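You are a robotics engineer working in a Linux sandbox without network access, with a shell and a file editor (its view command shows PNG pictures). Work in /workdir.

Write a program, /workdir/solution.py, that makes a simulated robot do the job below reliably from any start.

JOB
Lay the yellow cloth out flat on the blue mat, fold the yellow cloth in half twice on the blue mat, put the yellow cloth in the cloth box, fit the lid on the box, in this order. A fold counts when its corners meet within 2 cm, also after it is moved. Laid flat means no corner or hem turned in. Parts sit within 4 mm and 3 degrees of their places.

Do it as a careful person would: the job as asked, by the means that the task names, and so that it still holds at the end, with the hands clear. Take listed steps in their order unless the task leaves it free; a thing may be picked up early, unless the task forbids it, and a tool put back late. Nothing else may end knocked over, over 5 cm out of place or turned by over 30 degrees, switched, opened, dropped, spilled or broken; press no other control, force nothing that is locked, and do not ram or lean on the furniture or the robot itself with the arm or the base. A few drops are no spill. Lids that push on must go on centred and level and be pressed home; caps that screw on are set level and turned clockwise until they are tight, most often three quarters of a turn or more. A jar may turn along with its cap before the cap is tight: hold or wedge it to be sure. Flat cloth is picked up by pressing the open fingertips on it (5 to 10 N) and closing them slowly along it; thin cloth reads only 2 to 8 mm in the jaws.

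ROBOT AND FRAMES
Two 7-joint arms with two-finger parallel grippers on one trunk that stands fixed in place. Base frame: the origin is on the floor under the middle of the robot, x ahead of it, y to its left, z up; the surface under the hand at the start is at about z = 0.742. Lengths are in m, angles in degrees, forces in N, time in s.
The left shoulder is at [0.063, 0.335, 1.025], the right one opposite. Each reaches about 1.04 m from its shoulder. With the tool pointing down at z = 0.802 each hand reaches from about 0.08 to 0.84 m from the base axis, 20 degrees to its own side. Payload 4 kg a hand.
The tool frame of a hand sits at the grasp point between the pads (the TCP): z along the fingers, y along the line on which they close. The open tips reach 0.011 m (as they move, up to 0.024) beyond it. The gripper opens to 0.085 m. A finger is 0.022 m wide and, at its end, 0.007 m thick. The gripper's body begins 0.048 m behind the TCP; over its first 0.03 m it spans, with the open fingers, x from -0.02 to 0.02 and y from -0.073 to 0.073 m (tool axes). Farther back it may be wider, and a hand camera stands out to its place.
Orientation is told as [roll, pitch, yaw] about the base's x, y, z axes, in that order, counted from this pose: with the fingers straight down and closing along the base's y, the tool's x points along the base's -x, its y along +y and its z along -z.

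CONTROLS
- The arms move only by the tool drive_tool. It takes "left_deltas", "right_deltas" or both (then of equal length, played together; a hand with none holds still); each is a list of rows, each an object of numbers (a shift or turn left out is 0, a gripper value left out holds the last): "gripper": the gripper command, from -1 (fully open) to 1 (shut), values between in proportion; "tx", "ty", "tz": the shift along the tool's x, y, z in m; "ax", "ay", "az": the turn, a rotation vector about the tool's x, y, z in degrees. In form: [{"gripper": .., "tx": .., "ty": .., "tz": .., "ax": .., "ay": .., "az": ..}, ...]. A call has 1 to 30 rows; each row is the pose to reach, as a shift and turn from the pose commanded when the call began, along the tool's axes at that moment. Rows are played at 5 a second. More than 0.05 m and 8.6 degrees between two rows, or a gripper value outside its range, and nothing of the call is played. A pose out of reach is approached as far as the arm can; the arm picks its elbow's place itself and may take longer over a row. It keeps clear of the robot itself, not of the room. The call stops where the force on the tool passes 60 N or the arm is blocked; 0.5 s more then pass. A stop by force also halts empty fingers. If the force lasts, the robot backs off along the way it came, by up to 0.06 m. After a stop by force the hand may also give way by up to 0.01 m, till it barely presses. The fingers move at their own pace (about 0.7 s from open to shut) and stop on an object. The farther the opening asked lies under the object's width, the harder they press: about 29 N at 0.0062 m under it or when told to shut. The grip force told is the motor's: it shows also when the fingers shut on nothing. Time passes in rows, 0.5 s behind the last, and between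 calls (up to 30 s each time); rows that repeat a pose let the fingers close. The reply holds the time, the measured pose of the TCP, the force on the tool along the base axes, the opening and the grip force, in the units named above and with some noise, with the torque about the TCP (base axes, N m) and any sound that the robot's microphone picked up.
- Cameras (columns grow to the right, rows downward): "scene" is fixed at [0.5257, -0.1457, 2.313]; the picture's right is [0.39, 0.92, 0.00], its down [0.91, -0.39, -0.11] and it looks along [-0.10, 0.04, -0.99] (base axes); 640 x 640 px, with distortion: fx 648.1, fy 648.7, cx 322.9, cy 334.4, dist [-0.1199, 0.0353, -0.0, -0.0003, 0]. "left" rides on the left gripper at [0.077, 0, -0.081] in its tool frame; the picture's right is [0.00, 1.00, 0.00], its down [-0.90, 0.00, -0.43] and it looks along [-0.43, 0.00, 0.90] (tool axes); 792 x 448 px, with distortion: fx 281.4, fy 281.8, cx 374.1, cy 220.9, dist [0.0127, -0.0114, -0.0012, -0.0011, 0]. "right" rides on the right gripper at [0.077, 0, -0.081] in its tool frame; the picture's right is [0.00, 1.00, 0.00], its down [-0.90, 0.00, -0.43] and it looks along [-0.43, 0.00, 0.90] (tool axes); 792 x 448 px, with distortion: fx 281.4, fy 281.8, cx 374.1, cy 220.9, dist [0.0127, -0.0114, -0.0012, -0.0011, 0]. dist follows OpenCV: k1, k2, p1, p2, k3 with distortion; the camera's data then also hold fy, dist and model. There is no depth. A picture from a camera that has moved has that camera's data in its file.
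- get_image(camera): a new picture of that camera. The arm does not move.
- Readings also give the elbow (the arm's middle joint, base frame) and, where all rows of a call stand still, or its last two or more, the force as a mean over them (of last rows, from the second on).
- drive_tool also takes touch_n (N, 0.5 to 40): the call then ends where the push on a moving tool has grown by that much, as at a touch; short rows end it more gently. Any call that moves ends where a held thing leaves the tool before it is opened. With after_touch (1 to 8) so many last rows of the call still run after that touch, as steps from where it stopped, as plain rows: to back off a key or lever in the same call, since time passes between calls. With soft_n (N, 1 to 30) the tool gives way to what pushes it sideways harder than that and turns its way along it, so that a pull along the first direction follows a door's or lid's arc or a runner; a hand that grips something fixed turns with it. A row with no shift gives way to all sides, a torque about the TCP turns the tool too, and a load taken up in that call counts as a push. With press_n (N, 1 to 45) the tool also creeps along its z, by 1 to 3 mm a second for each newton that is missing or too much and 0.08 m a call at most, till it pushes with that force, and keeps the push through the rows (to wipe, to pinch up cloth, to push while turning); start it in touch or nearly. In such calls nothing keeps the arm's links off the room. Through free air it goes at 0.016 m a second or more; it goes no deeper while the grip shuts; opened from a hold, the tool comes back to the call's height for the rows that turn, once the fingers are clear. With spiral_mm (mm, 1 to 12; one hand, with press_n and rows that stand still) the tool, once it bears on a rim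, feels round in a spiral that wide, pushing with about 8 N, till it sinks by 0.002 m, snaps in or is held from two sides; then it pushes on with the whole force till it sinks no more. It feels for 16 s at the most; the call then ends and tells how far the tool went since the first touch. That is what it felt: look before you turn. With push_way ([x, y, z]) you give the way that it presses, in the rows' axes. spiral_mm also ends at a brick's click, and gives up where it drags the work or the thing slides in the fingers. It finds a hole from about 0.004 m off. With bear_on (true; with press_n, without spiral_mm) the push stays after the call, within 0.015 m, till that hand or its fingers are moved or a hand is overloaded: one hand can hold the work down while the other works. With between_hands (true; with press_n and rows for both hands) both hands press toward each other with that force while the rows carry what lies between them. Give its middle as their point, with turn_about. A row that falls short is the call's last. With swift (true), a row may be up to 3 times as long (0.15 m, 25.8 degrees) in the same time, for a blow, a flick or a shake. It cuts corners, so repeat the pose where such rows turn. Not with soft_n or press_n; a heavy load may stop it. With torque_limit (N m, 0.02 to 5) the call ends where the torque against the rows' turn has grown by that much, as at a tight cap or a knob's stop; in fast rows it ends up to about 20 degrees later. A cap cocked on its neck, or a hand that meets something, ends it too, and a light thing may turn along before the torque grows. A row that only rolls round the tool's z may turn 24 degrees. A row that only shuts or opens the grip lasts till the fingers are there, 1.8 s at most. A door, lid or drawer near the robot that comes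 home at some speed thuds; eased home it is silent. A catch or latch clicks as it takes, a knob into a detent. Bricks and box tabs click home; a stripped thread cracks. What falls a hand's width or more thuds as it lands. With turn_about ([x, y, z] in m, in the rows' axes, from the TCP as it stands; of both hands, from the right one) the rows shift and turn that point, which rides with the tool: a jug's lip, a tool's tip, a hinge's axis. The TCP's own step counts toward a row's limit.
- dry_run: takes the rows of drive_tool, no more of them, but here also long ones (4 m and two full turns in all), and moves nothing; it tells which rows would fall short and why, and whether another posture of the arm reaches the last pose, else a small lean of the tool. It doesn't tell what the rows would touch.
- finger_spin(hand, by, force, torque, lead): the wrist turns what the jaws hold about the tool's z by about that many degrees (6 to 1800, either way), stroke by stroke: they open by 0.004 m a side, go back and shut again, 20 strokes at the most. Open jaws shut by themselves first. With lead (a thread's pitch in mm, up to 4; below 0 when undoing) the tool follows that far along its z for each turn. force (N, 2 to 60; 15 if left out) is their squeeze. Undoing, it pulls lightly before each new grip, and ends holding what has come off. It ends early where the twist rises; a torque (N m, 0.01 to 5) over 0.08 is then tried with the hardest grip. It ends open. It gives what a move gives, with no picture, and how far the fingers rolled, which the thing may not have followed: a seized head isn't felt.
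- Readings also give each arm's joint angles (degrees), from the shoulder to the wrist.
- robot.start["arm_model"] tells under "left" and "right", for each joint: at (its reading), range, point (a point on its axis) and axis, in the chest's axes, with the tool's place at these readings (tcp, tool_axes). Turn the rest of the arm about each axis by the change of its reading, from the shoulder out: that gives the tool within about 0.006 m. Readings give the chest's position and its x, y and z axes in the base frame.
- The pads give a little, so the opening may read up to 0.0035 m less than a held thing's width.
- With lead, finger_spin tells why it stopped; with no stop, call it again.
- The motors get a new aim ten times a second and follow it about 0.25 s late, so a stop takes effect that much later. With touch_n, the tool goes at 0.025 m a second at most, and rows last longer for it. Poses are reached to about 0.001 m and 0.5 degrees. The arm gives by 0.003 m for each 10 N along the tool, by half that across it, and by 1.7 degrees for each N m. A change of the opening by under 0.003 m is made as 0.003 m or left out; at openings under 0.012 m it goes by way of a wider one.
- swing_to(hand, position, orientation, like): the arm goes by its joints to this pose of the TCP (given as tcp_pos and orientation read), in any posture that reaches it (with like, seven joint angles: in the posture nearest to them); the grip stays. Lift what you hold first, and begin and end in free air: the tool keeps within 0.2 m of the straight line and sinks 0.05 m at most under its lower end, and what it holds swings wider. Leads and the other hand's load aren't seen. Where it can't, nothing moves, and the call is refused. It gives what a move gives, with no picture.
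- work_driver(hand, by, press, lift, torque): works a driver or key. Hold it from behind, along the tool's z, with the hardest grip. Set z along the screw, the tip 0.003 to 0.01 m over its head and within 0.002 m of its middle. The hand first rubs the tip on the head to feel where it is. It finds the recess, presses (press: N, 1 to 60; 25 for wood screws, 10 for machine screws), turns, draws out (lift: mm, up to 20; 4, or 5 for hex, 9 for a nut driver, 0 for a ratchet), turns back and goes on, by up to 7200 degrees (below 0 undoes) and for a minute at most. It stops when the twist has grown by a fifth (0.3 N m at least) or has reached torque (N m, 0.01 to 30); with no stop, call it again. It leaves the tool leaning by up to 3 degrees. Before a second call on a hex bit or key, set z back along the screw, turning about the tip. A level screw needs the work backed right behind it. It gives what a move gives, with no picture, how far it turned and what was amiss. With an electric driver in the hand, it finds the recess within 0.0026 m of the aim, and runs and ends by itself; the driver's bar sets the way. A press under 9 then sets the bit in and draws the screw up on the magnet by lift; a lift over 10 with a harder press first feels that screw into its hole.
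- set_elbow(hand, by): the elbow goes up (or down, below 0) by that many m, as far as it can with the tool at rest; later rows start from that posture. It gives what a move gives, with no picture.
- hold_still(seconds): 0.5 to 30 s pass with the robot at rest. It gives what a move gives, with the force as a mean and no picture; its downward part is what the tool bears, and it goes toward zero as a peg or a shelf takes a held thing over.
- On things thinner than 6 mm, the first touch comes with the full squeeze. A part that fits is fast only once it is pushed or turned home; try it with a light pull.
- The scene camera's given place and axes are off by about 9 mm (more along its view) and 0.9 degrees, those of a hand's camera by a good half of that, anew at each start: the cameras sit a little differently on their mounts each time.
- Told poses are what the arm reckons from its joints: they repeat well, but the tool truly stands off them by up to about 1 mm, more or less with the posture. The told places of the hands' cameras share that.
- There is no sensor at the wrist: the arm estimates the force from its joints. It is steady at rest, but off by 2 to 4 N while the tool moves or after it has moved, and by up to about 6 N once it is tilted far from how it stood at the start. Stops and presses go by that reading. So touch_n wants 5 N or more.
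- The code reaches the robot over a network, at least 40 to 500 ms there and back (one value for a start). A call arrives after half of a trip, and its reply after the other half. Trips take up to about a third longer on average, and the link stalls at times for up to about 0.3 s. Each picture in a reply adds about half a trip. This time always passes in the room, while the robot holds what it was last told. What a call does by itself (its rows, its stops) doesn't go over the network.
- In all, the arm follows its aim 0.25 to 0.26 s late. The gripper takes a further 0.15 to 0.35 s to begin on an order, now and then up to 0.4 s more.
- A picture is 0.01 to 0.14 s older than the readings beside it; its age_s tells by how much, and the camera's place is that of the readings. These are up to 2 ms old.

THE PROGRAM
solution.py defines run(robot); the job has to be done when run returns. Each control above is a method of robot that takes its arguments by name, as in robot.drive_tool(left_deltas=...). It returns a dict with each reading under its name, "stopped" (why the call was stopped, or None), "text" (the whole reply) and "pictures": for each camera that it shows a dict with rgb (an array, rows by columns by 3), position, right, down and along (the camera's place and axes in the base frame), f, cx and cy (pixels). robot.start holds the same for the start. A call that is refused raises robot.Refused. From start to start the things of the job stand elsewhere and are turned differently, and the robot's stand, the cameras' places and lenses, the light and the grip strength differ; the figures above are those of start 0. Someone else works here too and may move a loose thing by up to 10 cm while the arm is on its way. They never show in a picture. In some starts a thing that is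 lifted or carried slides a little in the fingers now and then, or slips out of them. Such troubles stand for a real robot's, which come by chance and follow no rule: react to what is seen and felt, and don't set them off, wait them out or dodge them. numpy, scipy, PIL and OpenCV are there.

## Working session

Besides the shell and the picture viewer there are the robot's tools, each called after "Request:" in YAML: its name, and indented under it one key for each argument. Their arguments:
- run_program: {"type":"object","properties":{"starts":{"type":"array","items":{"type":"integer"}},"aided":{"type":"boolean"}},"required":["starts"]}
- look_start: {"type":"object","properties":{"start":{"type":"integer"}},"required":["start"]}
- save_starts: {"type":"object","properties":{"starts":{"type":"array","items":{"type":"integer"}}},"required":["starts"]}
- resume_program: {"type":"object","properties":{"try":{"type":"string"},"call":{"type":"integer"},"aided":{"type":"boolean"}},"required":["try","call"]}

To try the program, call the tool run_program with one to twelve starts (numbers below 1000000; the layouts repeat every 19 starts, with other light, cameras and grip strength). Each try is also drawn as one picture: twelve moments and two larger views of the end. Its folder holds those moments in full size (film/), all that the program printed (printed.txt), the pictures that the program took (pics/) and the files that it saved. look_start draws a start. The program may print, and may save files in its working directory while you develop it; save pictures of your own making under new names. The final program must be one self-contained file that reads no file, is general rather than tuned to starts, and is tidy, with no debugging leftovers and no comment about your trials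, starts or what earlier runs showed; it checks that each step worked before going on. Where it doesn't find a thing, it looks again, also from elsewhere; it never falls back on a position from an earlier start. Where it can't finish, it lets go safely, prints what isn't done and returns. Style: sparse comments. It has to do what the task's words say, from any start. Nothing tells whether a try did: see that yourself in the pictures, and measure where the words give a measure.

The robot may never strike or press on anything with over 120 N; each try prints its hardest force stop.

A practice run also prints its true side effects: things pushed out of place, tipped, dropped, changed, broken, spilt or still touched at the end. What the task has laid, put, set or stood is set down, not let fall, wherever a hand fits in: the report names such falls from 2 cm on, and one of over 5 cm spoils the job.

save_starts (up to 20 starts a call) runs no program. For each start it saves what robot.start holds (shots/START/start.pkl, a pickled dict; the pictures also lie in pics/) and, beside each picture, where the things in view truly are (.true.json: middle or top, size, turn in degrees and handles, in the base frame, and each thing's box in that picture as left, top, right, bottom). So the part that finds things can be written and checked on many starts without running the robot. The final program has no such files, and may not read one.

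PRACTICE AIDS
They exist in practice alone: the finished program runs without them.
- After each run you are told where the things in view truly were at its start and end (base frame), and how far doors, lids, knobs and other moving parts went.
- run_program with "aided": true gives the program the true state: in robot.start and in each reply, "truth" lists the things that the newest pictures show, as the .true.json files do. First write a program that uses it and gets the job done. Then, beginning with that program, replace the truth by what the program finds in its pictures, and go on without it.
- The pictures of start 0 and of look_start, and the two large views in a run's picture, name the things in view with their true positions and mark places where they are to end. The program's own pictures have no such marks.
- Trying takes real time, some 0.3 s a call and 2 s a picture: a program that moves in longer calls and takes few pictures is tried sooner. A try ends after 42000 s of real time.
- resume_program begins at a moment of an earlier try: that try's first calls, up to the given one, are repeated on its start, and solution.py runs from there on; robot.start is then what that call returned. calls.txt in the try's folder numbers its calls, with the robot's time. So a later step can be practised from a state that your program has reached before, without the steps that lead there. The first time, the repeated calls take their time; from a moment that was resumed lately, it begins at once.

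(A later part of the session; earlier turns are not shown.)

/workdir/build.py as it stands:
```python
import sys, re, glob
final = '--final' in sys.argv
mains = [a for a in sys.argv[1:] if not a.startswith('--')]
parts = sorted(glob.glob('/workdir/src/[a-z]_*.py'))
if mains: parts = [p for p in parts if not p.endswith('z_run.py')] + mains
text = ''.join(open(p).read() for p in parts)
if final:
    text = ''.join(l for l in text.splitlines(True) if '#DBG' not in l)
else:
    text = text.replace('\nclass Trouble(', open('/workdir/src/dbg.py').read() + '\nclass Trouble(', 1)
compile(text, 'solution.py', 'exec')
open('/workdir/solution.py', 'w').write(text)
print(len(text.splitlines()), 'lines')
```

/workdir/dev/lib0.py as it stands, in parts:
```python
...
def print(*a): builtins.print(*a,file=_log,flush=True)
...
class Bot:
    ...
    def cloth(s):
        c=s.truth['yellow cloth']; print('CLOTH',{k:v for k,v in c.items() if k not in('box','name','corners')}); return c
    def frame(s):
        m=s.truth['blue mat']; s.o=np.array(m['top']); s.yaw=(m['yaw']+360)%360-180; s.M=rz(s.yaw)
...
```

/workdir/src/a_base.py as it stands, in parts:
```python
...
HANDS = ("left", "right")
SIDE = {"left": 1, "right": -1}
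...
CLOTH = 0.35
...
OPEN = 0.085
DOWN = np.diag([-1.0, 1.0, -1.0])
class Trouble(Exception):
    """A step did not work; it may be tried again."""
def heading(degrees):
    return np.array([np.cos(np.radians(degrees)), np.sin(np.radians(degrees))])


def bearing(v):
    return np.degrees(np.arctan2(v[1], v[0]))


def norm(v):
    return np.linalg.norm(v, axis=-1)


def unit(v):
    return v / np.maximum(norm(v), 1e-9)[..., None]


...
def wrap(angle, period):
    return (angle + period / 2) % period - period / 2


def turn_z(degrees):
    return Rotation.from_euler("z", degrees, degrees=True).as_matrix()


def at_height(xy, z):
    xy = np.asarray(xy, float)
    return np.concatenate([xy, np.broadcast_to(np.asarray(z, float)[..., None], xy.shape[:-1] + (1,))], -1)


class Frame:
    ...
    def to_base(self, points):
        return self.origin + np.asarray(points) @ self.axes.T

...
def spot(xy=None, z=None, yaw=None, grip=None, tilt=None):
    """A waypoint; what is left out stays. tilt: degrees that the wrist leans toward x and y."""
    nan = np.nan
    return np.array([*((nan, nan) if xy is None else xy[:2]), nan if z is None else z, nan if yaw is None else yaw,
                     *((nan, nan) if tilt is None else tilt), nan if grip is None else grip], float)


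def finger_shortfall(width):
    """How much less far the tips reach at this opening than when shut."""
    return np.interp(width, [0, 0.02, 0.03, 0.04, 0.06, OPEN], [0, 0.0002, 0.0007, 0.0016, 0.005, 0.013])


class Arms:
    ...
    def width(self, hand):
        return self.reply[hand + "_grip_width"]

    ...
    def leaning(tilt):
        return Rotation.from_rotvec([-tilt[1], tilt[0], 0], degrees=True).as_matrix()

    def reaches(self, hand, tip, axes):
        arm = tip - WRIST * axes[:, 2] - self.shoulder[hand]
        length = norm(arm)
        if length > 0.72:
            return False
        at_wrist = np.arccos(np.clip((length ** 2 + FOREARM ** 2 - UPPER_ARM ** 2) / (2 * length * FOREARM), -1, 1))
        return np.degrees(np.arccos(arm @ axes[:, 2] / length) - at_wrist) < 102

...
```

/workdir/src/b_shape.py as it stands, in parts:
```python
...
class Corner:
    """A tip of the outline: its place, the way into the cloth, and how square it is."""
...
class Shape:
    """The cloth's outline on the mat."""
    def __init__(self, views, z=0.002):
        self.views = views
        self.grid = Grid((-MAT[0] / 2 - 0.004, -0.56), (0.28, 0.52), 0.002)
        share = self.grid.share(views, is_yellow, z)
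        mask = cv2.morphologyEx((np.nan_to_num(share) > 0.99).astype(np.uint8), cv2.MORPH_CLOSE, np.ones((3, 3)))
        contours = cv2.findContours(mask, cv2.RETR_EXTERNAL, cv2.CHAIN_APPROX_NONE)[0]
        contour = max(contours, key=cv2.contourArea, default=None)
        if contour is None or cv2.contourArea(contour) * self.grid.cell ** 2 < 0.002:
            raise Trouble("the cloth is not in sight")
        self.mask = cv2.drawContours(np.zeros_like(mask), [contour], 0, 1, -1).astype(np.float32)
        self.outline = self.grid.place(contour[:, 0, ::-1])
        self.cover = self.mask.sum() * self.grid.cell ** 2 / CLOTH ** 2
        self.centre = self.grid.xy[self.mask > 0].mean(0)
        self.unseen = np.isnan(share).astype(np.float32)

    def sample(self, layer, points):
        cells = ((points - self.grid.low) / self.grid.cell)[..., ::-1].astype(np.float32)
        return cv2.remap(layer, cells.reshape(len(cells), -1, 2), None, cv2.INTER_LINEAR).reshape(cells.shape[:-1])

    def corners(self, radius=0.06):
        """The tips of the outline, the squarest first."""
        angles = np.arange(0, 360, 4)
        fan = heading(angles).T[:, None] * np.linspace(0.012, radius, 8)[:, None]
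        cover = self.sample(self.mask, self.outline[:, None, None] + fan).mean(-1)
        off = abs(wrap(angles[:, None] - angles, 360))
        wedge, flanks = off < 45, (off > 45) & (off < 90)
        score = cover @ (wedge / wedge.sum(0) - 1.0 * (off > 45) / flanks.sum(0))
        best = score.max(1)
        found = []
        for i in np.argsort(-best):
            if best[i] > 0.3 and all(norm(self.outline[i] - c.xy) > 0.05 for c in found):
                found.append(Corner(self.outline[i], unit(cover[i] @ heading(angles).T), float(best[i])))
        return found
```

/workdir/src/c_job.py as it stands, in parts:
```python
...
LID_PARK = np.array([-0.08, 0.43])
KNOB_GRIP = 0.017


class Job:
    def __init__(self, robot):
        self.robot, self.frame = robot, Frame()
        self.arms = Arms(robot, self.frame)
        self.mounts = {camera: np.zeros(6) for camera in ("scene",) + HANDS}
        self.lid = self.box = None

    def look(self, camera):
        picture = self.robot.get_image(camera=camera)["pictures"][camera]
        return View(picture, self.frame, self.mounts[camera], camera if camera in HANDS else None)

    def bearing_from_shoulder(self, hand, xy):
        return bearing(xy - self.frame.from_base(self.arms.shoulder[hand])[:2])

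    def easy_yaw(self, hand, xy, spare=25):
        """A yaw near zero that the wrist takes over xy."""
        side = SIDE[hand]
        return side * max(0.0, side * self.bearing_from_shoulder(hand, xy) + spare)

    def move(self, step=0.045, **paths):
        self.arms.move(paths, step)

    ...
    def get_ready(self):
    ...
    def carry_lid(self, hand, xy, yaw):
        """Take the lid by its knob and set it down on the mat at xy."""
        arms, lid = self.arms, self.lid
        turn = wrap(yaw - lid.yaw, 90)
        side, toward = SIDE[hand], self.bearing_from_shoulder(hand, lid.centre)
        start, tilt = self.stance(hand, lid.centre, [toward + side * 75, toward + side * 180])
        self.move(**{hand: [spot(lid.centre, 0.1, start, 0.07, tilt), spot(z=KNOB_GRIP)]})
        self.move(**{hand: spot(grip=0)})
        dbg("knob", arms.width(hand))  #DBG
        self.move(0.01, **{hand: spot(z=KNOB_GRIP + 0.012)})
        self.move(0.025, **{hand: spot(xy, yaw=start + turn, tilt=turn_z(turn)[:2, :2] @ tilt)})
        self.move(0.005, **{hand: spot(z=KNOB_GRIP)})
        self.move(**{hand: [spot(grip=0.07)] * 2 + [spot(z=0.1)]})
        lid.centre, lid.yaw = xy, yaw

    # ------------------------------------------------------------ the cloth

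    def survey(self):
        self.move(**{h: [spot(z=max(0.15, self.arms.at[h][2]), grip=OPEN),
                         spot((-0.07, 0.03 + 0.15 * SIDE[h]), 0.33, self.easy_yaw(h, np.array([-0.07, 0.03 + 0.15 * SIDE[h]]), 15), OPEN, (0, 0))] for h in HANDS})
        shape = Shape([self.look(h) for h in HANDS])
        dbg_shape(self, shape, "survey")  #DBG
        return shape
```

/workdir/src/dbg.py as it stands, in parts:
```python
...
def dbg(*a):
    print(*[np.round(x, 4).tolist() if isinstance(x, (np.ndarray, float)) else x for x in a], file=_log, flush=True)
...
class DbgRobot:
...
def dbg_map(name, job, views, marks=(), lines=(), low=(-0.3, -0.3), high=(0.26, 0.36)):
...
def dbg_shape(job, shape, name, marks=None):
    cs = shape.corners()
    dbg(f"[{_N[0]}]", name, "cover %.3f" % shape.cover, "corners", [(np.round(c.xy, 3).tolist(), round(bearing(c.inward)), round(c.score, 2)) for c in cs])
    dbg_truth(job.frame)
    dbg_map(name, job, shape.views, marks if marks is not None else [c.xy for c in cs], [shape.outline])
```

Request:
run_program:
  starts: [0,3,9]
  aided: true

```text
start 0: the program ran to its end; ended at 50 s after 27 calls; force stops 0; side effects: none; picture: runs/010_start0/film.png
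truly, at the start (base frame, m): yellow cloth middle [0.453, -0.203, 0.761], its own corners [[0.423, -0.176, 0.743], [0.344, -0.227, 0.75], [0.434, -0.273, 0.743], [0.575, -0.105, 0.743]], 25% lying open; blue mat top [0.453, -0.121, 0.742], turned 178.0 degrees; cloth box top [0.396, -0.464, 0.746], turned -92.0 degrees; box lid middle [0.485, 0.258, 0.761], turned -78.0 degrees; cloth box middle [0.396, -0.464, 0.764], turned -92.0 degrees
truly, at the end (base frame, m): yellow cloth middle [0.453, -0.203, 0.761], its own corners [[0.423, -0.176, 0.743], [0.344, -0.227, 0.75], [0.434, -0.273, 0.743], [0.575, -0.105, 0.743]], 25% lying open; blue mat top [0.453, -0.121, 0.742], turned 178.0 degrees; cloth box top [0.396, -0.464, 0.746], turned -92.0 degrees; box lid middle [0.39, 0.313, 0.761], turned -93.0 degrees; cloth box middle [0.396, -0.464, 0.764], turned -92.0 degrees

start 3: the program ran to its end; ended at 66 s after 27 calls; force stops 0; side effects: none; picture: runs/010_start3/film.png
truly, at the start (base frame, m): yellow cloth middle [0.557, -0.044, 0.762], its own corners [[0.52, -0.025, 0.743], [0.468, -0.076, 0.762], [0.552, -0.115, 0.748], [0.678, 0.067, 0.744]], 22% lying open; blue mat top [0.593, -0.047, 0.742], turned 173.0 degrees; cloth box top [0.505, -0.383, 0.746], turned -97.0 degrees; box lid middle [0.71, 0.291, 0.761], turned 74.0 degrees; cloth box middle [0.505, -0.383, 0.764], turned -97.0 degrees; short steel stub middle [0.555, 0.608, 0.758], turned -97.0 degrees; flanged steel tube middle [0.574, 0.682, 0.77], turned -97.0 degrees; flanged steel tube middle [0.635, 0.604, 0.77], turned -97.0 degrees; bronze bellows middle [0.578, 0.757, 0.777], turned -97.0 degrees; bronze bellows middle [0.654, 0.677, 0.777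], turned -97.0 degrees; flanged steel tube middle [0.658, 0.752, 0.77], turned -97.0 degrees; small copper blank middle [0.736, 0.573, 0.77], turned -7.0 degrees; small copper blank middle [0.741, 0.617, 0.77], turned -7.0 degrees; large steel blank middle [0.746, 0.661, 0.777], turned -7.0 degrees; large steel blank middle [0.752, 0.704, 0.777], turned -7.0 degrees; blank holder middle [0.748, 0.661, 0.754], turned -97.0 degrees
truly, at the end (base frame, m): yellow cloth middle [0.557, -0.044, 0.762], its own corners [[0.52, -0.025, 0.743], [0.468, -0.076, 0.762], [0.552, -0.115, 0.748], [0.678, 0.067, 0.744]], 22% lying open; blue mat top [0.593, -0.047, 0.742], turned 173.0 degrees; cloth box top [0.505, -0.383, 0.746], turned -97.0 degrees; box lid middle [0.569, 0.395, 0.761], turned 83.0 degrees; cloth box middle [0.505, -0.383, 0.764], turned -97.0 degrees

start 9: the program ran to its end; ended at 37 s after 27 calls; force stops 0; side effects: none; picture: runs/010_start9/film.png
truly, at the start (base frame, m): yellow cloth middle [0.618, 0.098, 0.761], its own corners [[0.58, 0.123, 0.743], [0.517, 0.055, 0.752], [0.611, 0.02, 0.743], [0.758, 0.184, 0.743]], 25% lying open; blue mat top [0.644, 0.049, 0.742], turned -175.0 degrees; cloth box top [0.627, -0.298, 0.746], turned -85.0 degrees; box lid middle [0.669, 0.429, 0.761], turned -168.0 degrees; cloth box middle [0.627, -0.298, 0.764], turned -85.0 degrees
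truly, at the end (base frame, m): yellow cloth middle [0.618, 0.098, 0.761], its own corners [[0.58, 0.123, 0.743], [0.517, 0.055, 0.752], [0.611, 0.02, 0.743], [0.758, 0.184, 0.743]], 25% lying open; blue mat top [0.644, 0.049, 0.742], turned -175.0 degrees; cloth box top [0.627, -0.298, 0.746], turned -85.0 degrees; box lid middle [0.535, 0.468, 0.761], turned -176.0 degrees; cloth box middle [0.627, -0.298, 0.764], turned -85.0 degrees
```

```bash
cd /workdir && for s in 0 3 9; do grep -v "^    #" runs/010_start$s/log.txt | grep -v "^mat" | cut -c1-260; done; grep "^    #" runs/010_start0/log.txt | cut -c1-150; python3 dev/mont.py 300 runs/010_start0/m*.jpg runs/010_start3/m*.jpg / runs/010_start9/m*.jpg runs/010_start9/pics/*left.png
```

```text
calib left [1.0] [-0.0011, -0.0009, 0.0003, 0.0023, 0.0008, -0.0002] [0.0175, 0.3794] 14.1851 [0.2541, 0.2541]
calib right [1.0] [0.0011, -0.0019, -0.0004, 0.0036, 0.0027, 0.0022] [-0.047, -0.347] 0.0221 [0.2499, 0.2499]
  TRUE box lid [0.0161, 0.3777, 0.019] yaw 14.0 tilt 0
  TRUE cloth box [-0.0476, -0.347, 0.022] yaw 0.0 tilt 0
knob 0.0316
[27] survey cover 0.246 corners [([0.118, 0.016], -117, 0.84), ([-0.051, -0.006], -80, 0.84), ([-0.102, -0.116], 17, 0.7), ([0.145, -0.052], 167, 0.7), ([-0.092, -0.048], -24, 0.61), ([0.083, -0.146], 131, 0.35), ([-0.039, -0.158], 70, 0.33), ([0.037, -0.166],
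  TRUE cloth [[-0.031, -0.058, 0.001], [-0.108, -0.112, 0.008], [-0.016, -0.155, 0.001], [0.119, 0.018, 0.001]] open 0.25 top 0.069
  TRUE box lid [-0.0808, 0.4293, 0.019] yaw -1.0 tilt 0
calib left [1.0] [0.0018, -0.0044, -0.0042, -0.0006, 0.0, 0.0023] [0.0738, 0.3456] -8.7861 [0.2548, 0.2548]
calib right [1.0] [0.0012, 0.0071, -0.0126, 0.0011, -0.0008, -0.0] [-0.0426, -0.3481] 0.8363 [0.2501, 0.2501]
  TRUE box lid [0.0734, 0.3464, 0.019] yaw -8.7 tilt 0
  TRUE cloth box [-0.0439, -0.3482, 0.022] yaw 0.3 tilt 0
knob 0.0314
[27] survey cover 0.219 corners [([0.073, 0.116], -118, 0.82), ([-0.146, 0.002], -12, 0.76), ([0.089, 0.066], 163, 0.6), ([-0.103, -0.074], 62, 0.6), ([0.001, -0.072], 117, 0.43), ([-0.105, 0.04], -49, 0.4)]
  TRUE cloth [[-0.075, 0.009, 0.001], [-0.12, -0.048, 0.02], [-0.031, -0.076, 0.006], [0.07, 0.12, 0.002]] open 0.22 top 0.055
  TRUE box lid [-0.0797, 0.4316, 0.019] yaw 0.3 tilt 0
calib left [1.0] [0.0007, -0.0053, 0.0058, 0.008, -0.0092, -0.002] [0.0526, 0.3809] 7.927 [0.254, 0.254]
calib right [1.0] [0.0026, -0.0004, 0.0103, -0.001, -0.0002, 0.0005] [-0.0475, -0.3409] 0.0247 [0.2501, 0.2501]
  TRUE box lid [0.0523, 0.3804, 0.019] yaw 7.4 tilt 0
  TRUE cloth box [-0.0478, -0.3409, 0.022] yaw 0.4 tilt 0
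knob 0.0313
[27] survey cover 0.241 corners [([-0.083, 0.132], -81, 0.78), ([0.12, 0.128], -145, 0.77), ([-0.124, 0.018], 27, 0.66), ([-0.126, 0.082], -16, 0.62), ([-0.017, -0.052], 74, 0.55), ([0.044, -0.028], 147, 0.45), ([0.031, 0.138], -78, 0.31)]
  TRUE cloth [[-0.061, 0.083, 0.001], [-0.129, 0.02, 0.01], [-0.038, -0.023, 0.001], [0.121, 0.129, 0.001]] open 0.25 top 0.062
  TRUE box lid [-0.0781, 0.43, 0.019] yaw -0.6 tilt 0
    #1 t=3.8 l [0.382, 0.3143, 0.31] err 0.0007 yaw 0 F [1.6, 0.1, 1.5] w 0.0853 0.1 q [-28, 3, -32, 98, 2, 79, 175] 
    #1 t=3.8 r [0.3831, -0.3139, 0.3099] err 0.0005 yaw 0 F [-0.3, -1.5, 1.0] w 0.0853 0.0 q [83, 14, 99, 100, -14, 82, -162] 
    #7 t=25.1 l [-0.0599, 0.3013, 0.3308] err 0.0017 yaw 3 F [0.6, 1.4, -1.0] w 0.0853 0.1 q [-22, 16, -59, 86, 13, 85, 142] 
    #7 t=25.1 r [-0.0588, -0.2992, 0.3304] err 0.0015 yaw -37 F [0.9, -0.4, 0.0] w 0.0853 0.0 q [-54, 6, -44, 92, 4, 83, 151] 
    #10 t=31.4 l [0.0193, 0.3785, 0.2697] err 0.0016 yaw 167 F [0.6, 1.2, -0.5] w 0.0853 0.2 q [-6, 20, -21, 86, 7, 76, -1] 
    #10 t=31.4 r [-0.0441, -0.3443, 0.2699] err 0.0010 yaw -194 F [-0.1, 0.4, -0.2] w 0.0853 0.0 q [-39, 10, -21, 98, 3, 73, 2] 
    #13 t=34.2 l [0.0206, 0.3797, 0.2202] err 0.0007 yaw 92 F [1.1, 1.2, 1.7] w 0.0853 0.0 q [-16, 24, -36, 92, 15, 69, 67] 
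    #13 t=34.2 r [-0.0438, -0.3443, 0.2199] err 0.0014 yaw -119 F [-0.2, -0.9, 0.1] w 0.0853 0.1 q [-48, 14, -34, 104, 9, 64, 72] 
    #16 t=37.1 l [0.0207, 0.3797, 0.2703] err 0.0007 yaw 17 F [0.9, 1.2, -1.2] w 0.0853 0.1 q [-27, 28, -57, 85, 23, 80, 134] 
    #16 t=37.1 r [-0.044, -0.3444, 0.2703] err 0.0011 yaw -44 F [-0.6, -1.4, -0.5] w 0.0853 0.1 q [-62, 14, -50, 98, 11, 73, 144] 
    #19 t=39.9 l [0.0173, 0.3784, 0.017] err 0.0010 yaw 67 F [1.7, 0.7, -0.2] w 0.0705 0.0 q [-11, 42, -30, 108, 32, 39, 77] 
    #20 t=41.5 l [0.0175, 0.3783, 0.0166] err 0.0012 yaw 67 F [0.7, 0.8, 0.9] w 0.0316 28.4 q [-11, 42, -30, 108, 32, 38, 76] 
    #21 t=42.4 l [0.0178, 0.3788, 0.0289] err 0.0007 yaw 67 F [1.6, 1.5, -3.0] w 0.0316 29.1 q [-11, 41, -31, 107, 31, 40, 77] 
    #22 t=44.0 l [-0.0794, 0.429, 0.0292] err 0.0012 yaw 53 F [1.4, 0.5, -2.7] w 0.0316 29.1 q [-22, 34, -34, 126, 38, 30, 88] 
    #23 t=45.1 l [-0.0794, 0.4292, 0.02] err 0.0032 yaw 53 F [0.2, -0.4, 10.0] w 0.0316 29.1 q [-20, 35, -32, 126, 39, 29, 87] 
    #24 t=47.7 l [-0.0797, 0.4288, 0.1002] err 0.0013 yaw 53 F [0.4, 0.7, -0.5] w 0.0705 0.0 q [-31, 26, -45, 122, 27, 42, 98] 
    #25 t=50.3 l [-0.0699, 0.1802, 0.3313] err 0.0013 yaw 0 F [0.9, 2.0, -0.6] w 0.0853 0.1 q [-1, 27, -64, 77, 24, 91, 121] 
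    #25 t=50.3 r [-0.07, -0.1188, 0.3313] err 0.0018 yaw -0 F [0.9, -0.2, -0.5] w 0.0853 0.0 q [-40, 10, -66, 92, 9, 84, 152] 
```

View /tmp/a.png

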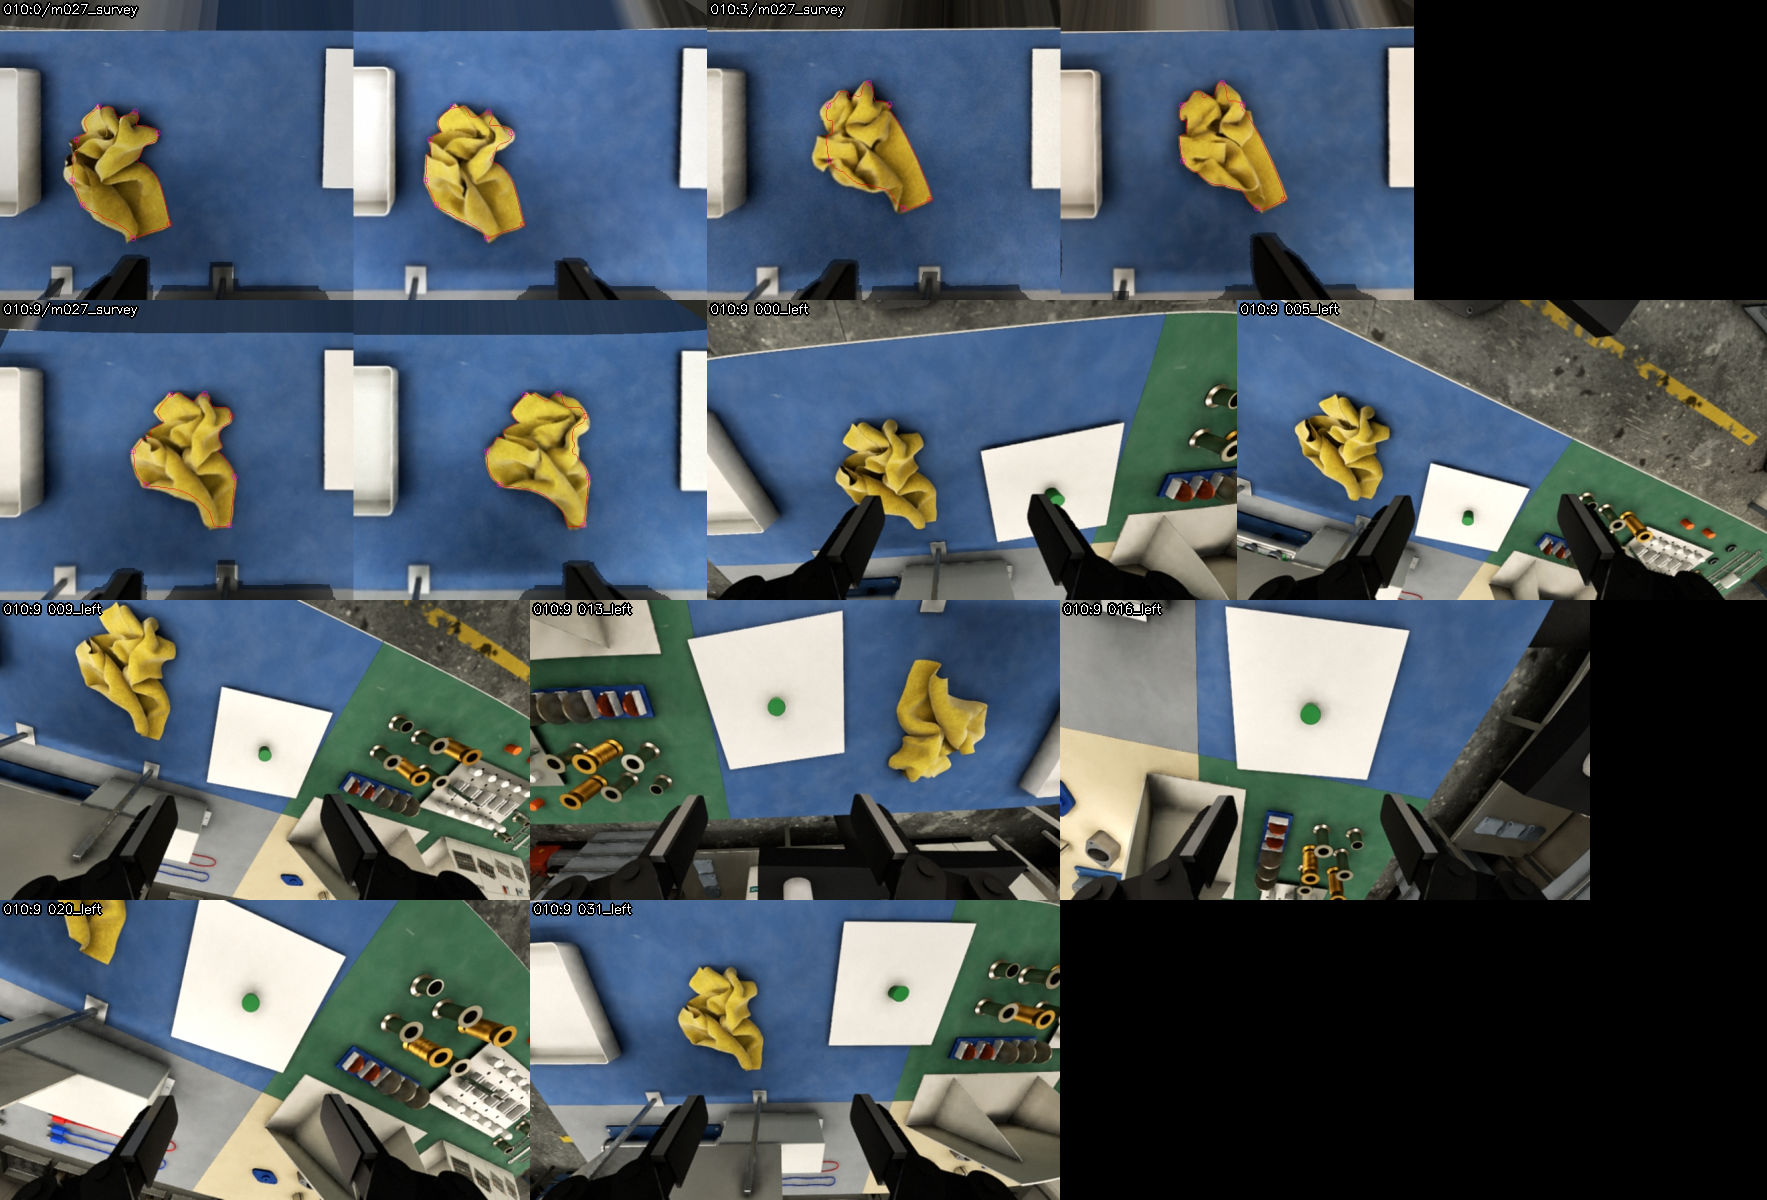

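```bash
cd /workdir && python3 - <<'EOF'
p='src/b_shape.py'; s=open(p).read()
s=s.replace('''        self.unseen = np.isnan(share).astype(np.float32)
''','''        self.loose = np.maximum(self.mask, np.nan_to_num(share, nan=1) > 0).astype(np.float32)
''')
s=s.replace('''        cover = self.sample(self.mask, self.outline[:, None, None] + fan).mean(-1)
''','''        cover, loose = (self.sample(m, self.outline[:, None, None] + fan).mean(-1) for m in (self.mask, self.loose))
''')
s=s.replace('''        score = cover @ (wedge / wedge.sum(0) - 1.0 * (off > 45) / flanks.sum(0))
''','''        score = cover @ (wedge / wedge.sum(0)) - loose @ ((off > 45) / flanks.sum(0))
''')
s=s.replace("best[i] > 0.3","best[i] > 0.2")
s+='''
    def hem_near(self, xy):
        """The point of the outline nearest to xy."""
        point = self.outline[np.argmin(norm(self.outline - xy))]
        around = heading(np.arange(0, 360, 10)).T
        return Corner(point, unit(self.sample(self.mask, point + 0.02 * around[None])[0] @ around), 0.0)
'''
open(p,'w').write(s)
p='src/c_job.py'; s=open(p).read()
s=s[:s.index("    # ------------------------------------------------------------ the cloth")]
s=s.replace('''        self.lid = self.box = None
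''','''        self.lid = self.box = None
        self.holds = {}
''')
s=s.replace('''        self.move(0.005, **{hand: spot(z=KNOB_GRIP)})
''','''        arms.move({hand: spot(z=KNOB_GRIP - 0.008)}, 0.004, touch_n=6)
''')
s=s.replace('''KNOB_GRIP = 0.017
''','''KNOB_GRIP = 0.017
MIDDLE = 0.035
SIGN_X = 0.2
PINCH, INSET, PRESS = 0.03, 0.035, 0.002


def drape(length, slip=0.4):
    """Advance and height of a hanging cloth's top while it is laid down taut, without sliding."""
    lying = length * np.array([1e-6, 0.03, 0.1, 0.3, 0.5, 0.7, 0.85, 1])
    pull, hanging = slip * lying, length - lying
    return np.stack([lying + pull * np.arcsinh(hanging / pull), np.hypot(hanging, pull) - pull], 1)
''')
s+='''    # ------------------------------------------------------------ handling cloth

    def viewpoint(self, hand, xy, z=0.3):
        return spot(xy, z, self.easy_yaw(hand, np.array(xy), 10), OPEN, (0, 0))

    def rise(self, hand, z=0.11):
        return spot(z=max(z, self.arms.at[hand][2]))

    def park(self, hand):
        self.move(**{hand: [self.rise(hand), self.viewpoint(hand, (-0.1, 0.43 * SIDE[hand]))]})

    def survey(self):
        self.move(**{h: [self.rise(h), self.viewpoint(h, (-0.09, MIDDLE + 0.15 * SIDE[h]), 0.33)] for h in HANDS})
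        shape = Shape([self.look(h) for h in HANDS])
        dbg_shape(self, shape, "survey")  #DBG
        return shape

    def survey_with(self, hand):
        views = []
        for y in (0.0, 0.18):
            self.move(**{hand: [self.rise(hand), self.viewpoint(hand, (-0.11, MIDDLE + SIDE[hand] * (y + 0.06)), 0.33)]})
            views.append(self.look(hand))
        shape = Shape(views)
        dbg_shape(self, shape, "survey1")  #DBG
        return shape

    def yaw_for(self, hand, xy, inward):
        """The yaw at which the held cloth leaves the fingers toward this bearing, within the wrist's range."""
        side, toward = SIDE[hand], self.bearing_from_shoulder(hand, xy)
        turn = 150 + wrap(side * (inward - self.holds[hand] - toward) - 150, 360)
        return toward + side * np.clip(turn, 0, 300)

    def pinch_stance(self, hand, xy, inward, offsets):
        """Yaw, lean and offset for a pinch that closes about along the inward bearing."""
        side, toward = SIDE[hand], self.bearing_from_shoulder(hand, xy)
        options = []
        for rank, offset in enumerate(offsets):
            for skew in range(-45, 46, 15):
                turn = (side * (inward + skew - offset - toward)) % 360
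                yaw = toward + side * turn
                for lean in range(-20, 21, 4):
                    tilt = lean * heading(yaw)
                    axes = self.arms.leaning(tilt) @ turn_z(yaw) @ DOWN
                    camera = at_height(xy, 0) + np.array([[0.1, 0.025, -0.11], [0.1, -0.025, -0.11]]) @ axes.T
                    if (turn < 300 and camera[:, 0].max() < SIGN_X
                            and self.arms.reaches(hand, self.frame.to_base(at_height(xy, 0.01)), self.frame.axes @ axes)):
                        options.append((abs(skew) + 1.5 * abs(lean) + 50 * rank, yaw, tilt, offset - skew))
        return min(options, key=lambda option: option[0], default=None)

    def approach(self, hand, corner, inset, offsets):
        """Look at a corner from close by, then set the fingertips on the cloth just inside it."""
        stance = self.pinch_stance(hand, corner.xy + inset * corner.inward, bearing(corner.inward), offsets)
        if stance is None:
            raise Trouble("the cloth is out of reach")
        _, yaw, tilt, offset = stance
        self.move(**{hand: [self.rise(hand), spot(corner.xy + inset * corner.inward, 0.11, yaw, OPEN, tilt)]})
        near = Shape([self.look(hand)])
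        seen = near.hem_near(corner.xy)
        if corner.score:
            seen = min(near.corners(0.04) + [Corner(np.ones(2), None, 0)], key=lambda c: norm(c.xy - corner.xy))
        dbg_map("close", self, near.views, [seen.xy, corner.xy], [near.outline]); dbg("close", hand, corner.xy, seen.xy, stance)  #DBG
        if norm(seen.xy - corner.xy) > 0.025:
            raise Trouble("the cloth is no longer where it was seen")
        xy = seen.xy + inset * (seen.inward if corner.score else corner.inward)
        self.move(0.03, **{hand: [spot(xy, 0.08, grip=PINCH), spot(z=0.012)]})
        self.touch(hand)
        return offset

    def touch(self, hand):
        if not self.arms.move({hand: spot(z=-0.016)}, 0.004, touch_n=6):
            raise Trouble("the fingers did not meet the mat")

    def slide_fingers(self, hands, width, press=PRESS):
        """Open or close the fingers slowly while their tips press on the cloth."""
        paths = {}
        for h in hands:
            z, first = self.arms.at[h][2], self.arms.at[h][6]
            widths = np.linspace(first, width, 7 if width < first else 10)
            widths = np.where(widths > 0.0119, widths, 0.0 if width < first else 0.012)
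            paths[h] = [spot(z=z - press + finger_shortfall(first) - finger_shortfall(w) + 0.0004 * (k % 2), grip=w)
                        for k, w in enumerate([first, *widths])]
            paths[h] += paths[h][-1:]
        self.move(**paths)

    def pinch(self, corners, offsets, inset=INSET):
        holds = {h: self.approach(h, corner, inset, offsets[h]) for h, corner in corners.items()}
        self.slide_fingers(corners, 0)
        self.holds.update(holds)
        self.move(0.01, **{h: spot(z=0.02) for h in corners})
        self.check_holds()

    def check_holds(self):
        for hand in self.holds:
            if self.arms.width(hand) < 0.0004:
                raise Trouble(f"the {hand} hand has no cloth")

    def release(self, hands):
        """Set the pinched cloth down and smooth the pleat out with the opening fingers."""
        for hand in hands:
            self.touch(hand)
        self.slide_fingers(hands, 0.045)
        for hand in hands:
            del self.holds[hand]
        self.move(0.02, **{h: spot(z=0.06) for h in hands})

    def pair(self, x, z, gap, body, tilt=(0, 0)):
        """Waypoints of both hands holding an edge along y; the cloth lies toward +x (body 1) or -x (body -1)."""
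        places = {h: np.array([x, MIDDLE + SIDE[h] * gap / 2]) for h in HANDS}
        return {h: spot(xy, z, self.yaw_for(h, xy, bearing([body, -SIDE[h]])), None, tilt) for h, xy in places.items()}

    def move_pair(self, waypoints, step=0.03, **options):
        return self.arms.move({h: [w[h] for w in waypoints] for h in HANDS}, step, **options)

    def gap(self):
        return norm(self.arms.tip("left") - self.arms.tip("right"))

    def lay(self, body):
        """Lift the cloth with both hands, draw it taut and lay it down."""
        gap = min(self.gap(), 0.29)
        foot = -0.225 if body < 0 else 0.135
        start = max(foot + 0.03 * body, 0.2 - self.frame.origin[0])
        tilt = (0, 0) if body < 0 else (-25, 0)
        self.move(0.03, **{h: spot(z=0.12) for h in HANDS})
        self.move_pair([self.pair(start, 0.39, gap, body, tilt)])
        self.check_holds()
        self.move_pair([self.pair(start, 0.39, 0.42, body, tilt)], 0.005, touch_n=5)
        gap = self.gap() - 0.004
        dbg("gap", gap)  #DBG
        path = drape(CLOTH - 0.025)
        self.move_pair([self.pair(foot - body * (a + 0.01 * a / path[-1, 0]), z + 0.008, gap, body, np.array(tilt) * z / path[0, 1]) for a, z in path], 0.025)
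        self.check_holds()
        return gap

    # ------------------------------------------------------------ laying the cloth flat

    def trail(self):
        """Hang the cloth from the left hand and draw it out along the mat."""
        def at(y, z):
            xy = np.array([-0.02, y])
            return spot(xy, z, self.yaw_for("left", xy, -90), None, (0, 0))

        self.move(0.03, left=[spot(z=0.1), at(-0.04, 0.3), at(-0.15, 0.44)] + [at(-0.17 + a, z + 0.012) for a, z in drape(0.43)[1:]])
        self.check_holds()

    def next_hold(self, shape):
        """Where to take the cloth a side's length from the corner that the left hand holds."""
        tip = self.arms.tip("left")[:2]
        corners = [c for c in shape.corners() if 0.29 < norm(c.xy - tip) < 0.345 and c.score > 0.7
                   and 20 < abs(wrap(bearing(c.inward) - bearing(tip - c.xy), 360)) < 65]
        if corners:
            return min(corners, key=lambda c: wrap(bearing(c.xy - tip) + 90, 360))
        reach = min(0.325, norm(shape.outline - tip).max() - 0.01)
        ring = shape.outline[abs(norm(shape.outline - tip) - reach) < 0.005]
        return shape.hem_near(ring[np.argmin(wrap(bearing((ring - tip).T) + 90, 360))])

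    def open_out(self, shape):
        self.park("right")
        self.pinch({"left": shape.corners()[0]}, {"left": (90, -90)})
        self.trail()
        shape = self.survey_with("right")
        for _ in range(3):
            corner = self.next_hold(shape)
            self.pinch({"right": corner}, {"right": (-90, 90)}, INSET if corner.score else 0.022)
            self.lay(-1)
            self.release(["right"])
            shape = self.survey_with("right")
            if shape.cover > 0.78:
                break
        self.release(["left"])
'''
open(p,'w').write(s)
EOF
cat > dev/x1.py <<'EOF'

def run(robot):
    robot = DbgRobot(robot); job = Job(robot)
    try:
        job.get_ready()
        job.carry_lid("left", LID_PARK, 0)
        job.open_out(job.survey())
        job.survey()
    except Exception:
        dbg(_tb.format_exc()); print(_tb.format_exc()[-100:])
EOF
python3 build.py dev/x1.py
```

```text
834 lines
```

Request:
run_program:
  starts: [2,7,9]
  aided: true

```text
start 2: the program ran to its end; ended at 131 s after 65 calls; force stops 0; side effects: viewport cloth is still touched; picture: runs/011_start2/film.png
truly, at the start (base frame, m): yellow cloth middle [0.472, -0.063, 0.759], its own corners [[0.447, -0.051, 0.743], [0.395, -0.132, 0.749], [0.512, -0.124, 0.743], [0.536, 0.07, 0.743]], 26% lying open; blue mat top [0.538, -0.014, 0.742], turned 179.0 degrees; cloth box top [0.487, -0.358, 0.746], turned -91.0 degrees; box lid middle [0.523, 0.3, 0.761], turned -30.0 degrees; cloth box middle [0.487, -0.358, 0.764], turned -91.0 degrees
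truly, at the end (base frame, m): yellow cloth middle [0.592, 0.012, 0.752], its own corners [[0.43, 0.054, 0.753], [0.563, -0.189, 0.745], [0.581, -0.064, 0.743], [0.663, 0.214, 0.743]], 49% lying open; blue mat top [0.538, -0.014, 0.742], turned 179.0 degrees; cloth box top [0.487, -0.358, 0.746], turned -91.0 degrees; box lid middle [0.53, 0.29, 0.761], turned -31.0 degrees; cloth box middle [0.487, -0.358, 0.764], turned -91.0 degrees; small copper blank middle [0.615, 0.618, 0.77], turned -1.0 degrees; green gauge plug middle [0.994, -0.107, 0.749], turned -1.0 degrees; red gauge plug middle [1.061, 0.062, 0.749], turned 179.0 degrees; red gauge lead middle [1.085, 0.23, 0.745]

    raise Trouble(f"the {hand} hand has no cloth")
<run_path>.Trouble: the right hand has no cloth

start 7: the program ran to its end; ended at 159 s after 67 calls; force stops 0; side effects: viewport cloth is still touched; picture: runs/011_start7/film.png
truly, at the start (base frame, m): yellow cloth middle [0.402, -0.094, 0.76], its own corners [[0.37, -0.073, 0.743], [0.302, -0.135, 0.757], [0.418, -0.166, 0.743], [0.466, 0.047, 0.743]], 29% lying open; blue mat top [0.456, -0.074, 0.742], turned -177.0 degrees; cloth box top [0.43, -0.42, 0.746], turned -87.0 degrees; box lid middle [0.505, 0.264, 0.761], turned 142.0 degrees; cloth box middle [0.43, -0.42, 0.764], turned -87.0 degrees
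truly, at the end (base frame, m): yellow cloth middle [0.266, 0.107, 0.867], its own corners [[0.315, 0.198, 0.792], [0.274, -0.005, 0.743], [0.338, 0.153, 0.793], [0.273, 0.117, 1.064]], 15% lying open; blue mat top [0.456, -0.074, 0.742], turned -177.0 degrees; cloth box top [0.43, -0.42, 0.746], turned -87.0 degrees; box lid middle [0.357, 0.352, 0.761], turned -177.0 degrees
ed in row 13 (right hand): the held thing left the tool; the commanded pose is now the measured one

start 9: the program ran to its end; ended at 86 s after 47 calls; force stops 0; side effects: viewport cloth is still touched; picture: runs/011_start9/film.png
truly, at the start (base frame, m): yellow cloth middle [0.618, 0.098, 0.761], its own corners [[0.58, 0.123, 0.743], [0.517, 0.055, 0.752], [0.611, 0.02, 0.743], [0.758, 0.184, 0.743]], 25% lying open; blue mat top [0.644, 0.049, 0.742], turned -175.0 degrees; cloth box top [0.627, -0.298, 0.746], turned -85.0 degrees; box lid middle [0.669, 0.429, 0.761], turned -168.0 degrees; cloth box middle [0.627, -0.298, 0.764], turned -85.0 degrees
truly, at the end (base frame, m): yellow cloth middle [0.609, 0.121, 0.757], its own corners [[0.703, 0.08, 0.743], [0.626, -0.097, 0.745], [0.684, 0.181, 0.743], [0.609, 0.331, 0.748]], 31% lying open; blue mat top [0.644, 0.049, 0.742], turned -175.0 degrees; cloth box top [0.627, -0.298, 0.746], turned -85.0 degrees; box lid middle [0.535, 0.467, 0.761], turned -176.0 degrees; cloth box middle [0.627, -0.298, 0.764], turned -85.0 degrees; small copper blank middle [0.657, 0.686, 0.77], turned 5.0 degrees; flanged steel tube middle [0.552, 0.695, 0.77], turned -85.0 degrees; short steel stub middle [0.473, 0.683, 0.758], turned -85.0 degrees; small copper blank middle [0.653, 0.73, 0.77], turned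 5.0 degrees

    raise Trouble(f"the {hand} hand has no cloth")
<run_path>.Trouble: the right hand has no cloth
```

```bash
cd /workdir; cat > dev/lg.sh <<'EOF'
#!/bin/bash
# lg.sh rundir [from_call] [to_call]: compact log with moves
awk -v a=${2:-0} -v b=${3:-99999} '{ if (match($0,/^    #[0-9]+/)) { n=substr($0,6,RLENGTH-5)+0 } if (n>=a && n<=b) print }' runs/$1/log.txt | sed -E 's/ q \[[^]]*\]//; s/^    //; s/, /,/g; s/stopped in row//; s/the push on the.*was asked.*/TOUCH/' | cut -c1-${W:-210}
EOF
chmod +x dev/lg.sh; dev/lg.sh 011_start2 19 | grep -v "^ *File\|^ *[~^]\|^self\|^job"; python3 dev/mont.py 280 runs/011_start2/m*.jpg / runs/011_start7/m*.jpg / runs/011_start9/m*.jpg
```

```text
#19 t=23.3 l [-0.0138,0.3105,0.0237] err 0.0096 yaw 71 F [5.2,-0.4,12.2] w 0.0731 6.4 
#20 t=28.8 l [-0.0185,0.3123,0.0193] err 0.0032 yaw 71 F [2.0,1.4,6.5] w 0.0283 19.0 
knob 0.0283
#21 t=29.8 l [-0.0209,0.3134,0.0289] err 0.0003 yaw 71 F [1.1,1.8,-0.9] w 0.0283 19.2 
#22 t=31.6 l [-0.0804,0.4295,0.0287] err 0.0007 yaw 101 F [-0.2,1.3,0.9] w 0.0283 19.3 
#23 t=33.1 l [-0.0802,0.4298,0.0091] err 0.0003 yaw 101 F [-0.2,1.9,0.8] w 0.0283 19.6 
#24 t=35.1 l [-0.0807,0.4297,0.1003] err 0.0009 yaw 101 F [-0.1,1.0,0.5] w 0.0708 0.0 
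#25 t=38.7 l [-0.0897,0.1854,0.3303] err 0.0006 yaw 0 F [-0.7,3.1,1.8] w 0.0849 0.1 
#25 t=38.7 r [-0.0901,-0.1153,0.3315] err 0.0015 yaw -0 F [0.0,-0.2,-0.4] w 0.0851 0.1 
[27] survey cover 0.259 corners [([-0.006,0.082],-96,0.78),([-0.142,-0.12],44,0.59),([-0.165,-0.036],-16,0.38),([0.058,-0.07],155,0.25)]
  TRUE cloth [[-0.092,-0.038,0.001],[-0.143,-0.12,0.007],[-0.026,-0.11,0.001],[-0.005,0.084,0.001]] open 0.26 top 0.061
#28 t=42.3 r [-0.0998,-0.429,0.2986] err 0.0017 yaw -25 F [-0.4,1.0,0.1] w 0.0851 0.1 
#29 t=47.9 l [-0.008,0.0476,0.1105] err 0.0016 yaw 174 F [0.6,0.7,-0.1] w 0.0849 0.0 
close left [-0.0055,0.082] [-0.0035,0.082] (0.0,np.float64(173.6290656168605),array([-0., 0.]),90)
#31 t=49.7 l [-0.0099,0.0476,0.0113] err 0.0007 yaw 174 F [-1.0,0.4,1.3] w 0.0304 0.1 
#32 t=51.3 l [-0.0092,0.0472,-0.0003] err 0.0157 yaw 174 F [-0.9,0.8,1.3] w 0.0304 0.2  5 (left hand): the force on the tool changed by as much as was asked; the commanded pose now li
#33 t=55.1 l [-0.0086,0.0469,0.0002] err 0.0015 yaw 174 F [-0.5,2.1,2.8] w 0.0021 33.3 
#34 t=56.3 l [-0.0093,0.0473,0.02] err 0.0002 yaw 174 F [1.0,1.6,-1.0] w 0.0021 33.0 
#35 t=62.9 l [-0.0208,0.1262,0.2227] err 0.0009 yaw 180 F [0.0,0.0,0.7] w 0.0021 32.8 
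#36 t=65.4 l [-0.0195,0.2606,0.0117] err 0.0008 yaw 180 F [-0.7,0.8,1.3] w 0.0021 33.3 
#37 t=68.9 r [-0.1103,-0.0269,0.3317] err 0.0026 yaw -0 F [-0.2,0.5,0.5] w 0.0851 0.0 
#39 t=71.4 r [-0.1097,-0.2038,0.3297] err 0.0012 yaw -0 F [1.4,0.6,0.7] w 0.0851 0.0 
[40] survey1 cover 0.343 corners [([-0.011,-0.102],85,0.69),([-0.072,-0.058],28,0.65),([0.068,0.078],-173,0.46),([-0.111,0.06],17,0.44),([0.017,0.27],-137,0.43),([-0.055,0.282],-54,0.43)]
  TRUE cloth [[-0.078,0.046,0.001],[-0.019,-0.106,0.003],[0.025,0.073,0.001],[-0.02,0.292,0.011]] open 0.34 top 0.055
#41 t=78.4 r [-0.0588,-0.0641,0.1366] err 0.0020 yaw -216 F [1.0,-0.4,2.5] w 0.0851 0.0 
#42 t=79.7 r [-0.0514,-0.0465,0.11] err 0.0005 yaw -246 F [0.8,0.1,1.0] w 0.0851 0.1 
close right [-0.0715,-0.056] [-0.0715,-0.06] (0.0,np.float64(-246.19795971683808),array([-0., 0.]),-90)
#44 t=81.7 r [-0.0513,-0.0503,0.0122] err 0.0007 yaw -246 F [0.8,-0.1,1.2] w 0.0299 0.1 
#45 t=83.2 r [-0.0509,-0.0497,0.001] err 0.0171 yaw -246 F [0.0,-0.9,2.3] w 0.0299 0.1  5 (right hand): the force on the tool changed by as much as was asked; the commanded pose now l
#46 t=87.4 r [-0.0502,-0.0496,0.0012] err 0.0013 yaw -246 F [1.1,1.6,4.0] w 0.0021 32.9 
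#47 t=88.4 r [-0.0518,-0.0501,0.0198] err 0.0010 yaw -246 F [0.3,0.4,-0.3] w 0.0021 33.2 
#48 t=89.7 l [-0.0202,0.26,0.12] err 0.0003 yaw 180 F [0.2,0.2,0.7] w 0.0021 32.3 
#48 t=89.7 r [-0.0521,-0.0505,0.12] err 0.0014 yaw -246 F [-0.6,0.6,1.1] w 0.0021 32.8 
#49 t=93.5 l [-0.2574,0.1813,0.3882] err 0.0034 yaw 135 F [1.3,2.6,0.3] w 0.0021 33.0 
#49 t=93.5 r [-0.2566,-0.1105,0.3891] err 0.0019 yaw -135 F [0.2,0.2,1.2] w 0.0021 32.8 
#50 t=95.5 l [-0.254,0.2052,0.3905] err 0.0396 yaw 135 F [-0.1,-1.6,-0.8] w 0.0021 32.9  7 (left hand): the force on the tool changed by as much as was asked; the commanded pose now li
#50 t=95.5 r [-0.2553,-0.1353,0.3895] err 0.0396 yaw -135 F [0.6,4.4,-0.3] w 0.0021 32.3  7 (left hand): the force on the tool changed by as much as was asked; the commanded pose now li
gap 0.3365
#51 t=101.3 l [0.1084,0.2061,0.0069] err 0.0033 yaw 135 F [-1.3,-0.4,1.7] w 0.0021 32.5 
#51 t=101.3 r [0.1096,-0.1328,0.0091] err 0.0013 yaw -135 F [-0.1,4.7,2.2] w 0.0021 32.7 
#52 t=102.8 r [0.1097,-0.132,0.0025] err 0.0186 yaw -135 F [0.2,2.5,1.8] w 0.0021 32.3  5 (right hand): the force on the tool changed by as much as was asked; the commanded pose now l
#53 t=106.4 r [0.1105,-0.1346,-0.0018] err 0.0028 yaw -135 F [1.2,0.0,2.7] w 0.0453 0.1 
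#54 t=107.7 r [0.1107,-0.135,0.0597] err 0.0033 yaw -135 F [0.7,0.3,2.0] w 0.0453 0.0 
#55 t=112.5 r [-0.1096,-0.0237,0.3307] err 0.0016 yaw -0 F [1.6,0.6,-0.4] w 0.0828 0.0 
#57 t=114.2 r [-0.1105,-0.2052,0.3299] err 0.0005 yaw -0 F [0.3,0.6,0.7] w 0.0828 0.1 
[58] survey1 cover 0.498 corners [([0.027,-0.168],62,0.88),([-0.109,0.068],-26,0.86),([0.134,-0.098],148,0.37),([0.075,-0.152],123,0.27),([-0.066,-0.024],54,0.24)]
  TRUE cloth [[-0.111,0.067,0.011],[0.025,-0.173,0.003],[0.041,-0.05,0.001],[0.12,0.23,0.001]] open 0.49 top 0.041
#59 t=121.1 r [0.0047,-0.1072,0.1417] err 0.0007 yaw -212 F [0.3,0.0,2.1] w 0.0828 0.1 
#60 t=122.8 r [0.024,-0.0906,0.109] err 0.0015 yaw -249 F [0.4,0.3,1.4] w 0.0828 0.1 
close right [0.0045,-0.098] [0.0045,-0.098] (0.0,np.float64(-249.06019719742582),array([-0., 0.]),-90)
#62 t=124.9 r [0.0252,-0.0902,0.0122] err 0.0003 yaw -249 F [1.2,0.1,1.6] w 0.0297 0.0 
#63 t=126.6 r [0.0257,-0.0898,0.0005] err 0.0165 yaw -249 F [1.2,1.2,3.3] w 0.0297 0.1  6 (right hand): the force on the tool changed by as much as was asked; the commanded pose now l
#64 t=129.9 r [0.0262,-0.0897,0.0006] err 0.0011 yaw -249 F [1.6,1.5,3.3] w 0.0 27.0 
#65 t=131.2 r [0.0256,-0.0902,0.02] err 0.0004 yaw -249 F [-0.7,0.8,1.3] w 0.0 26.8 
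Traceback (most recent call last):
raise Trouble(f"the {hand} hand has no cloth")
<run_path>.Trouble: the right hand has no cloth
```

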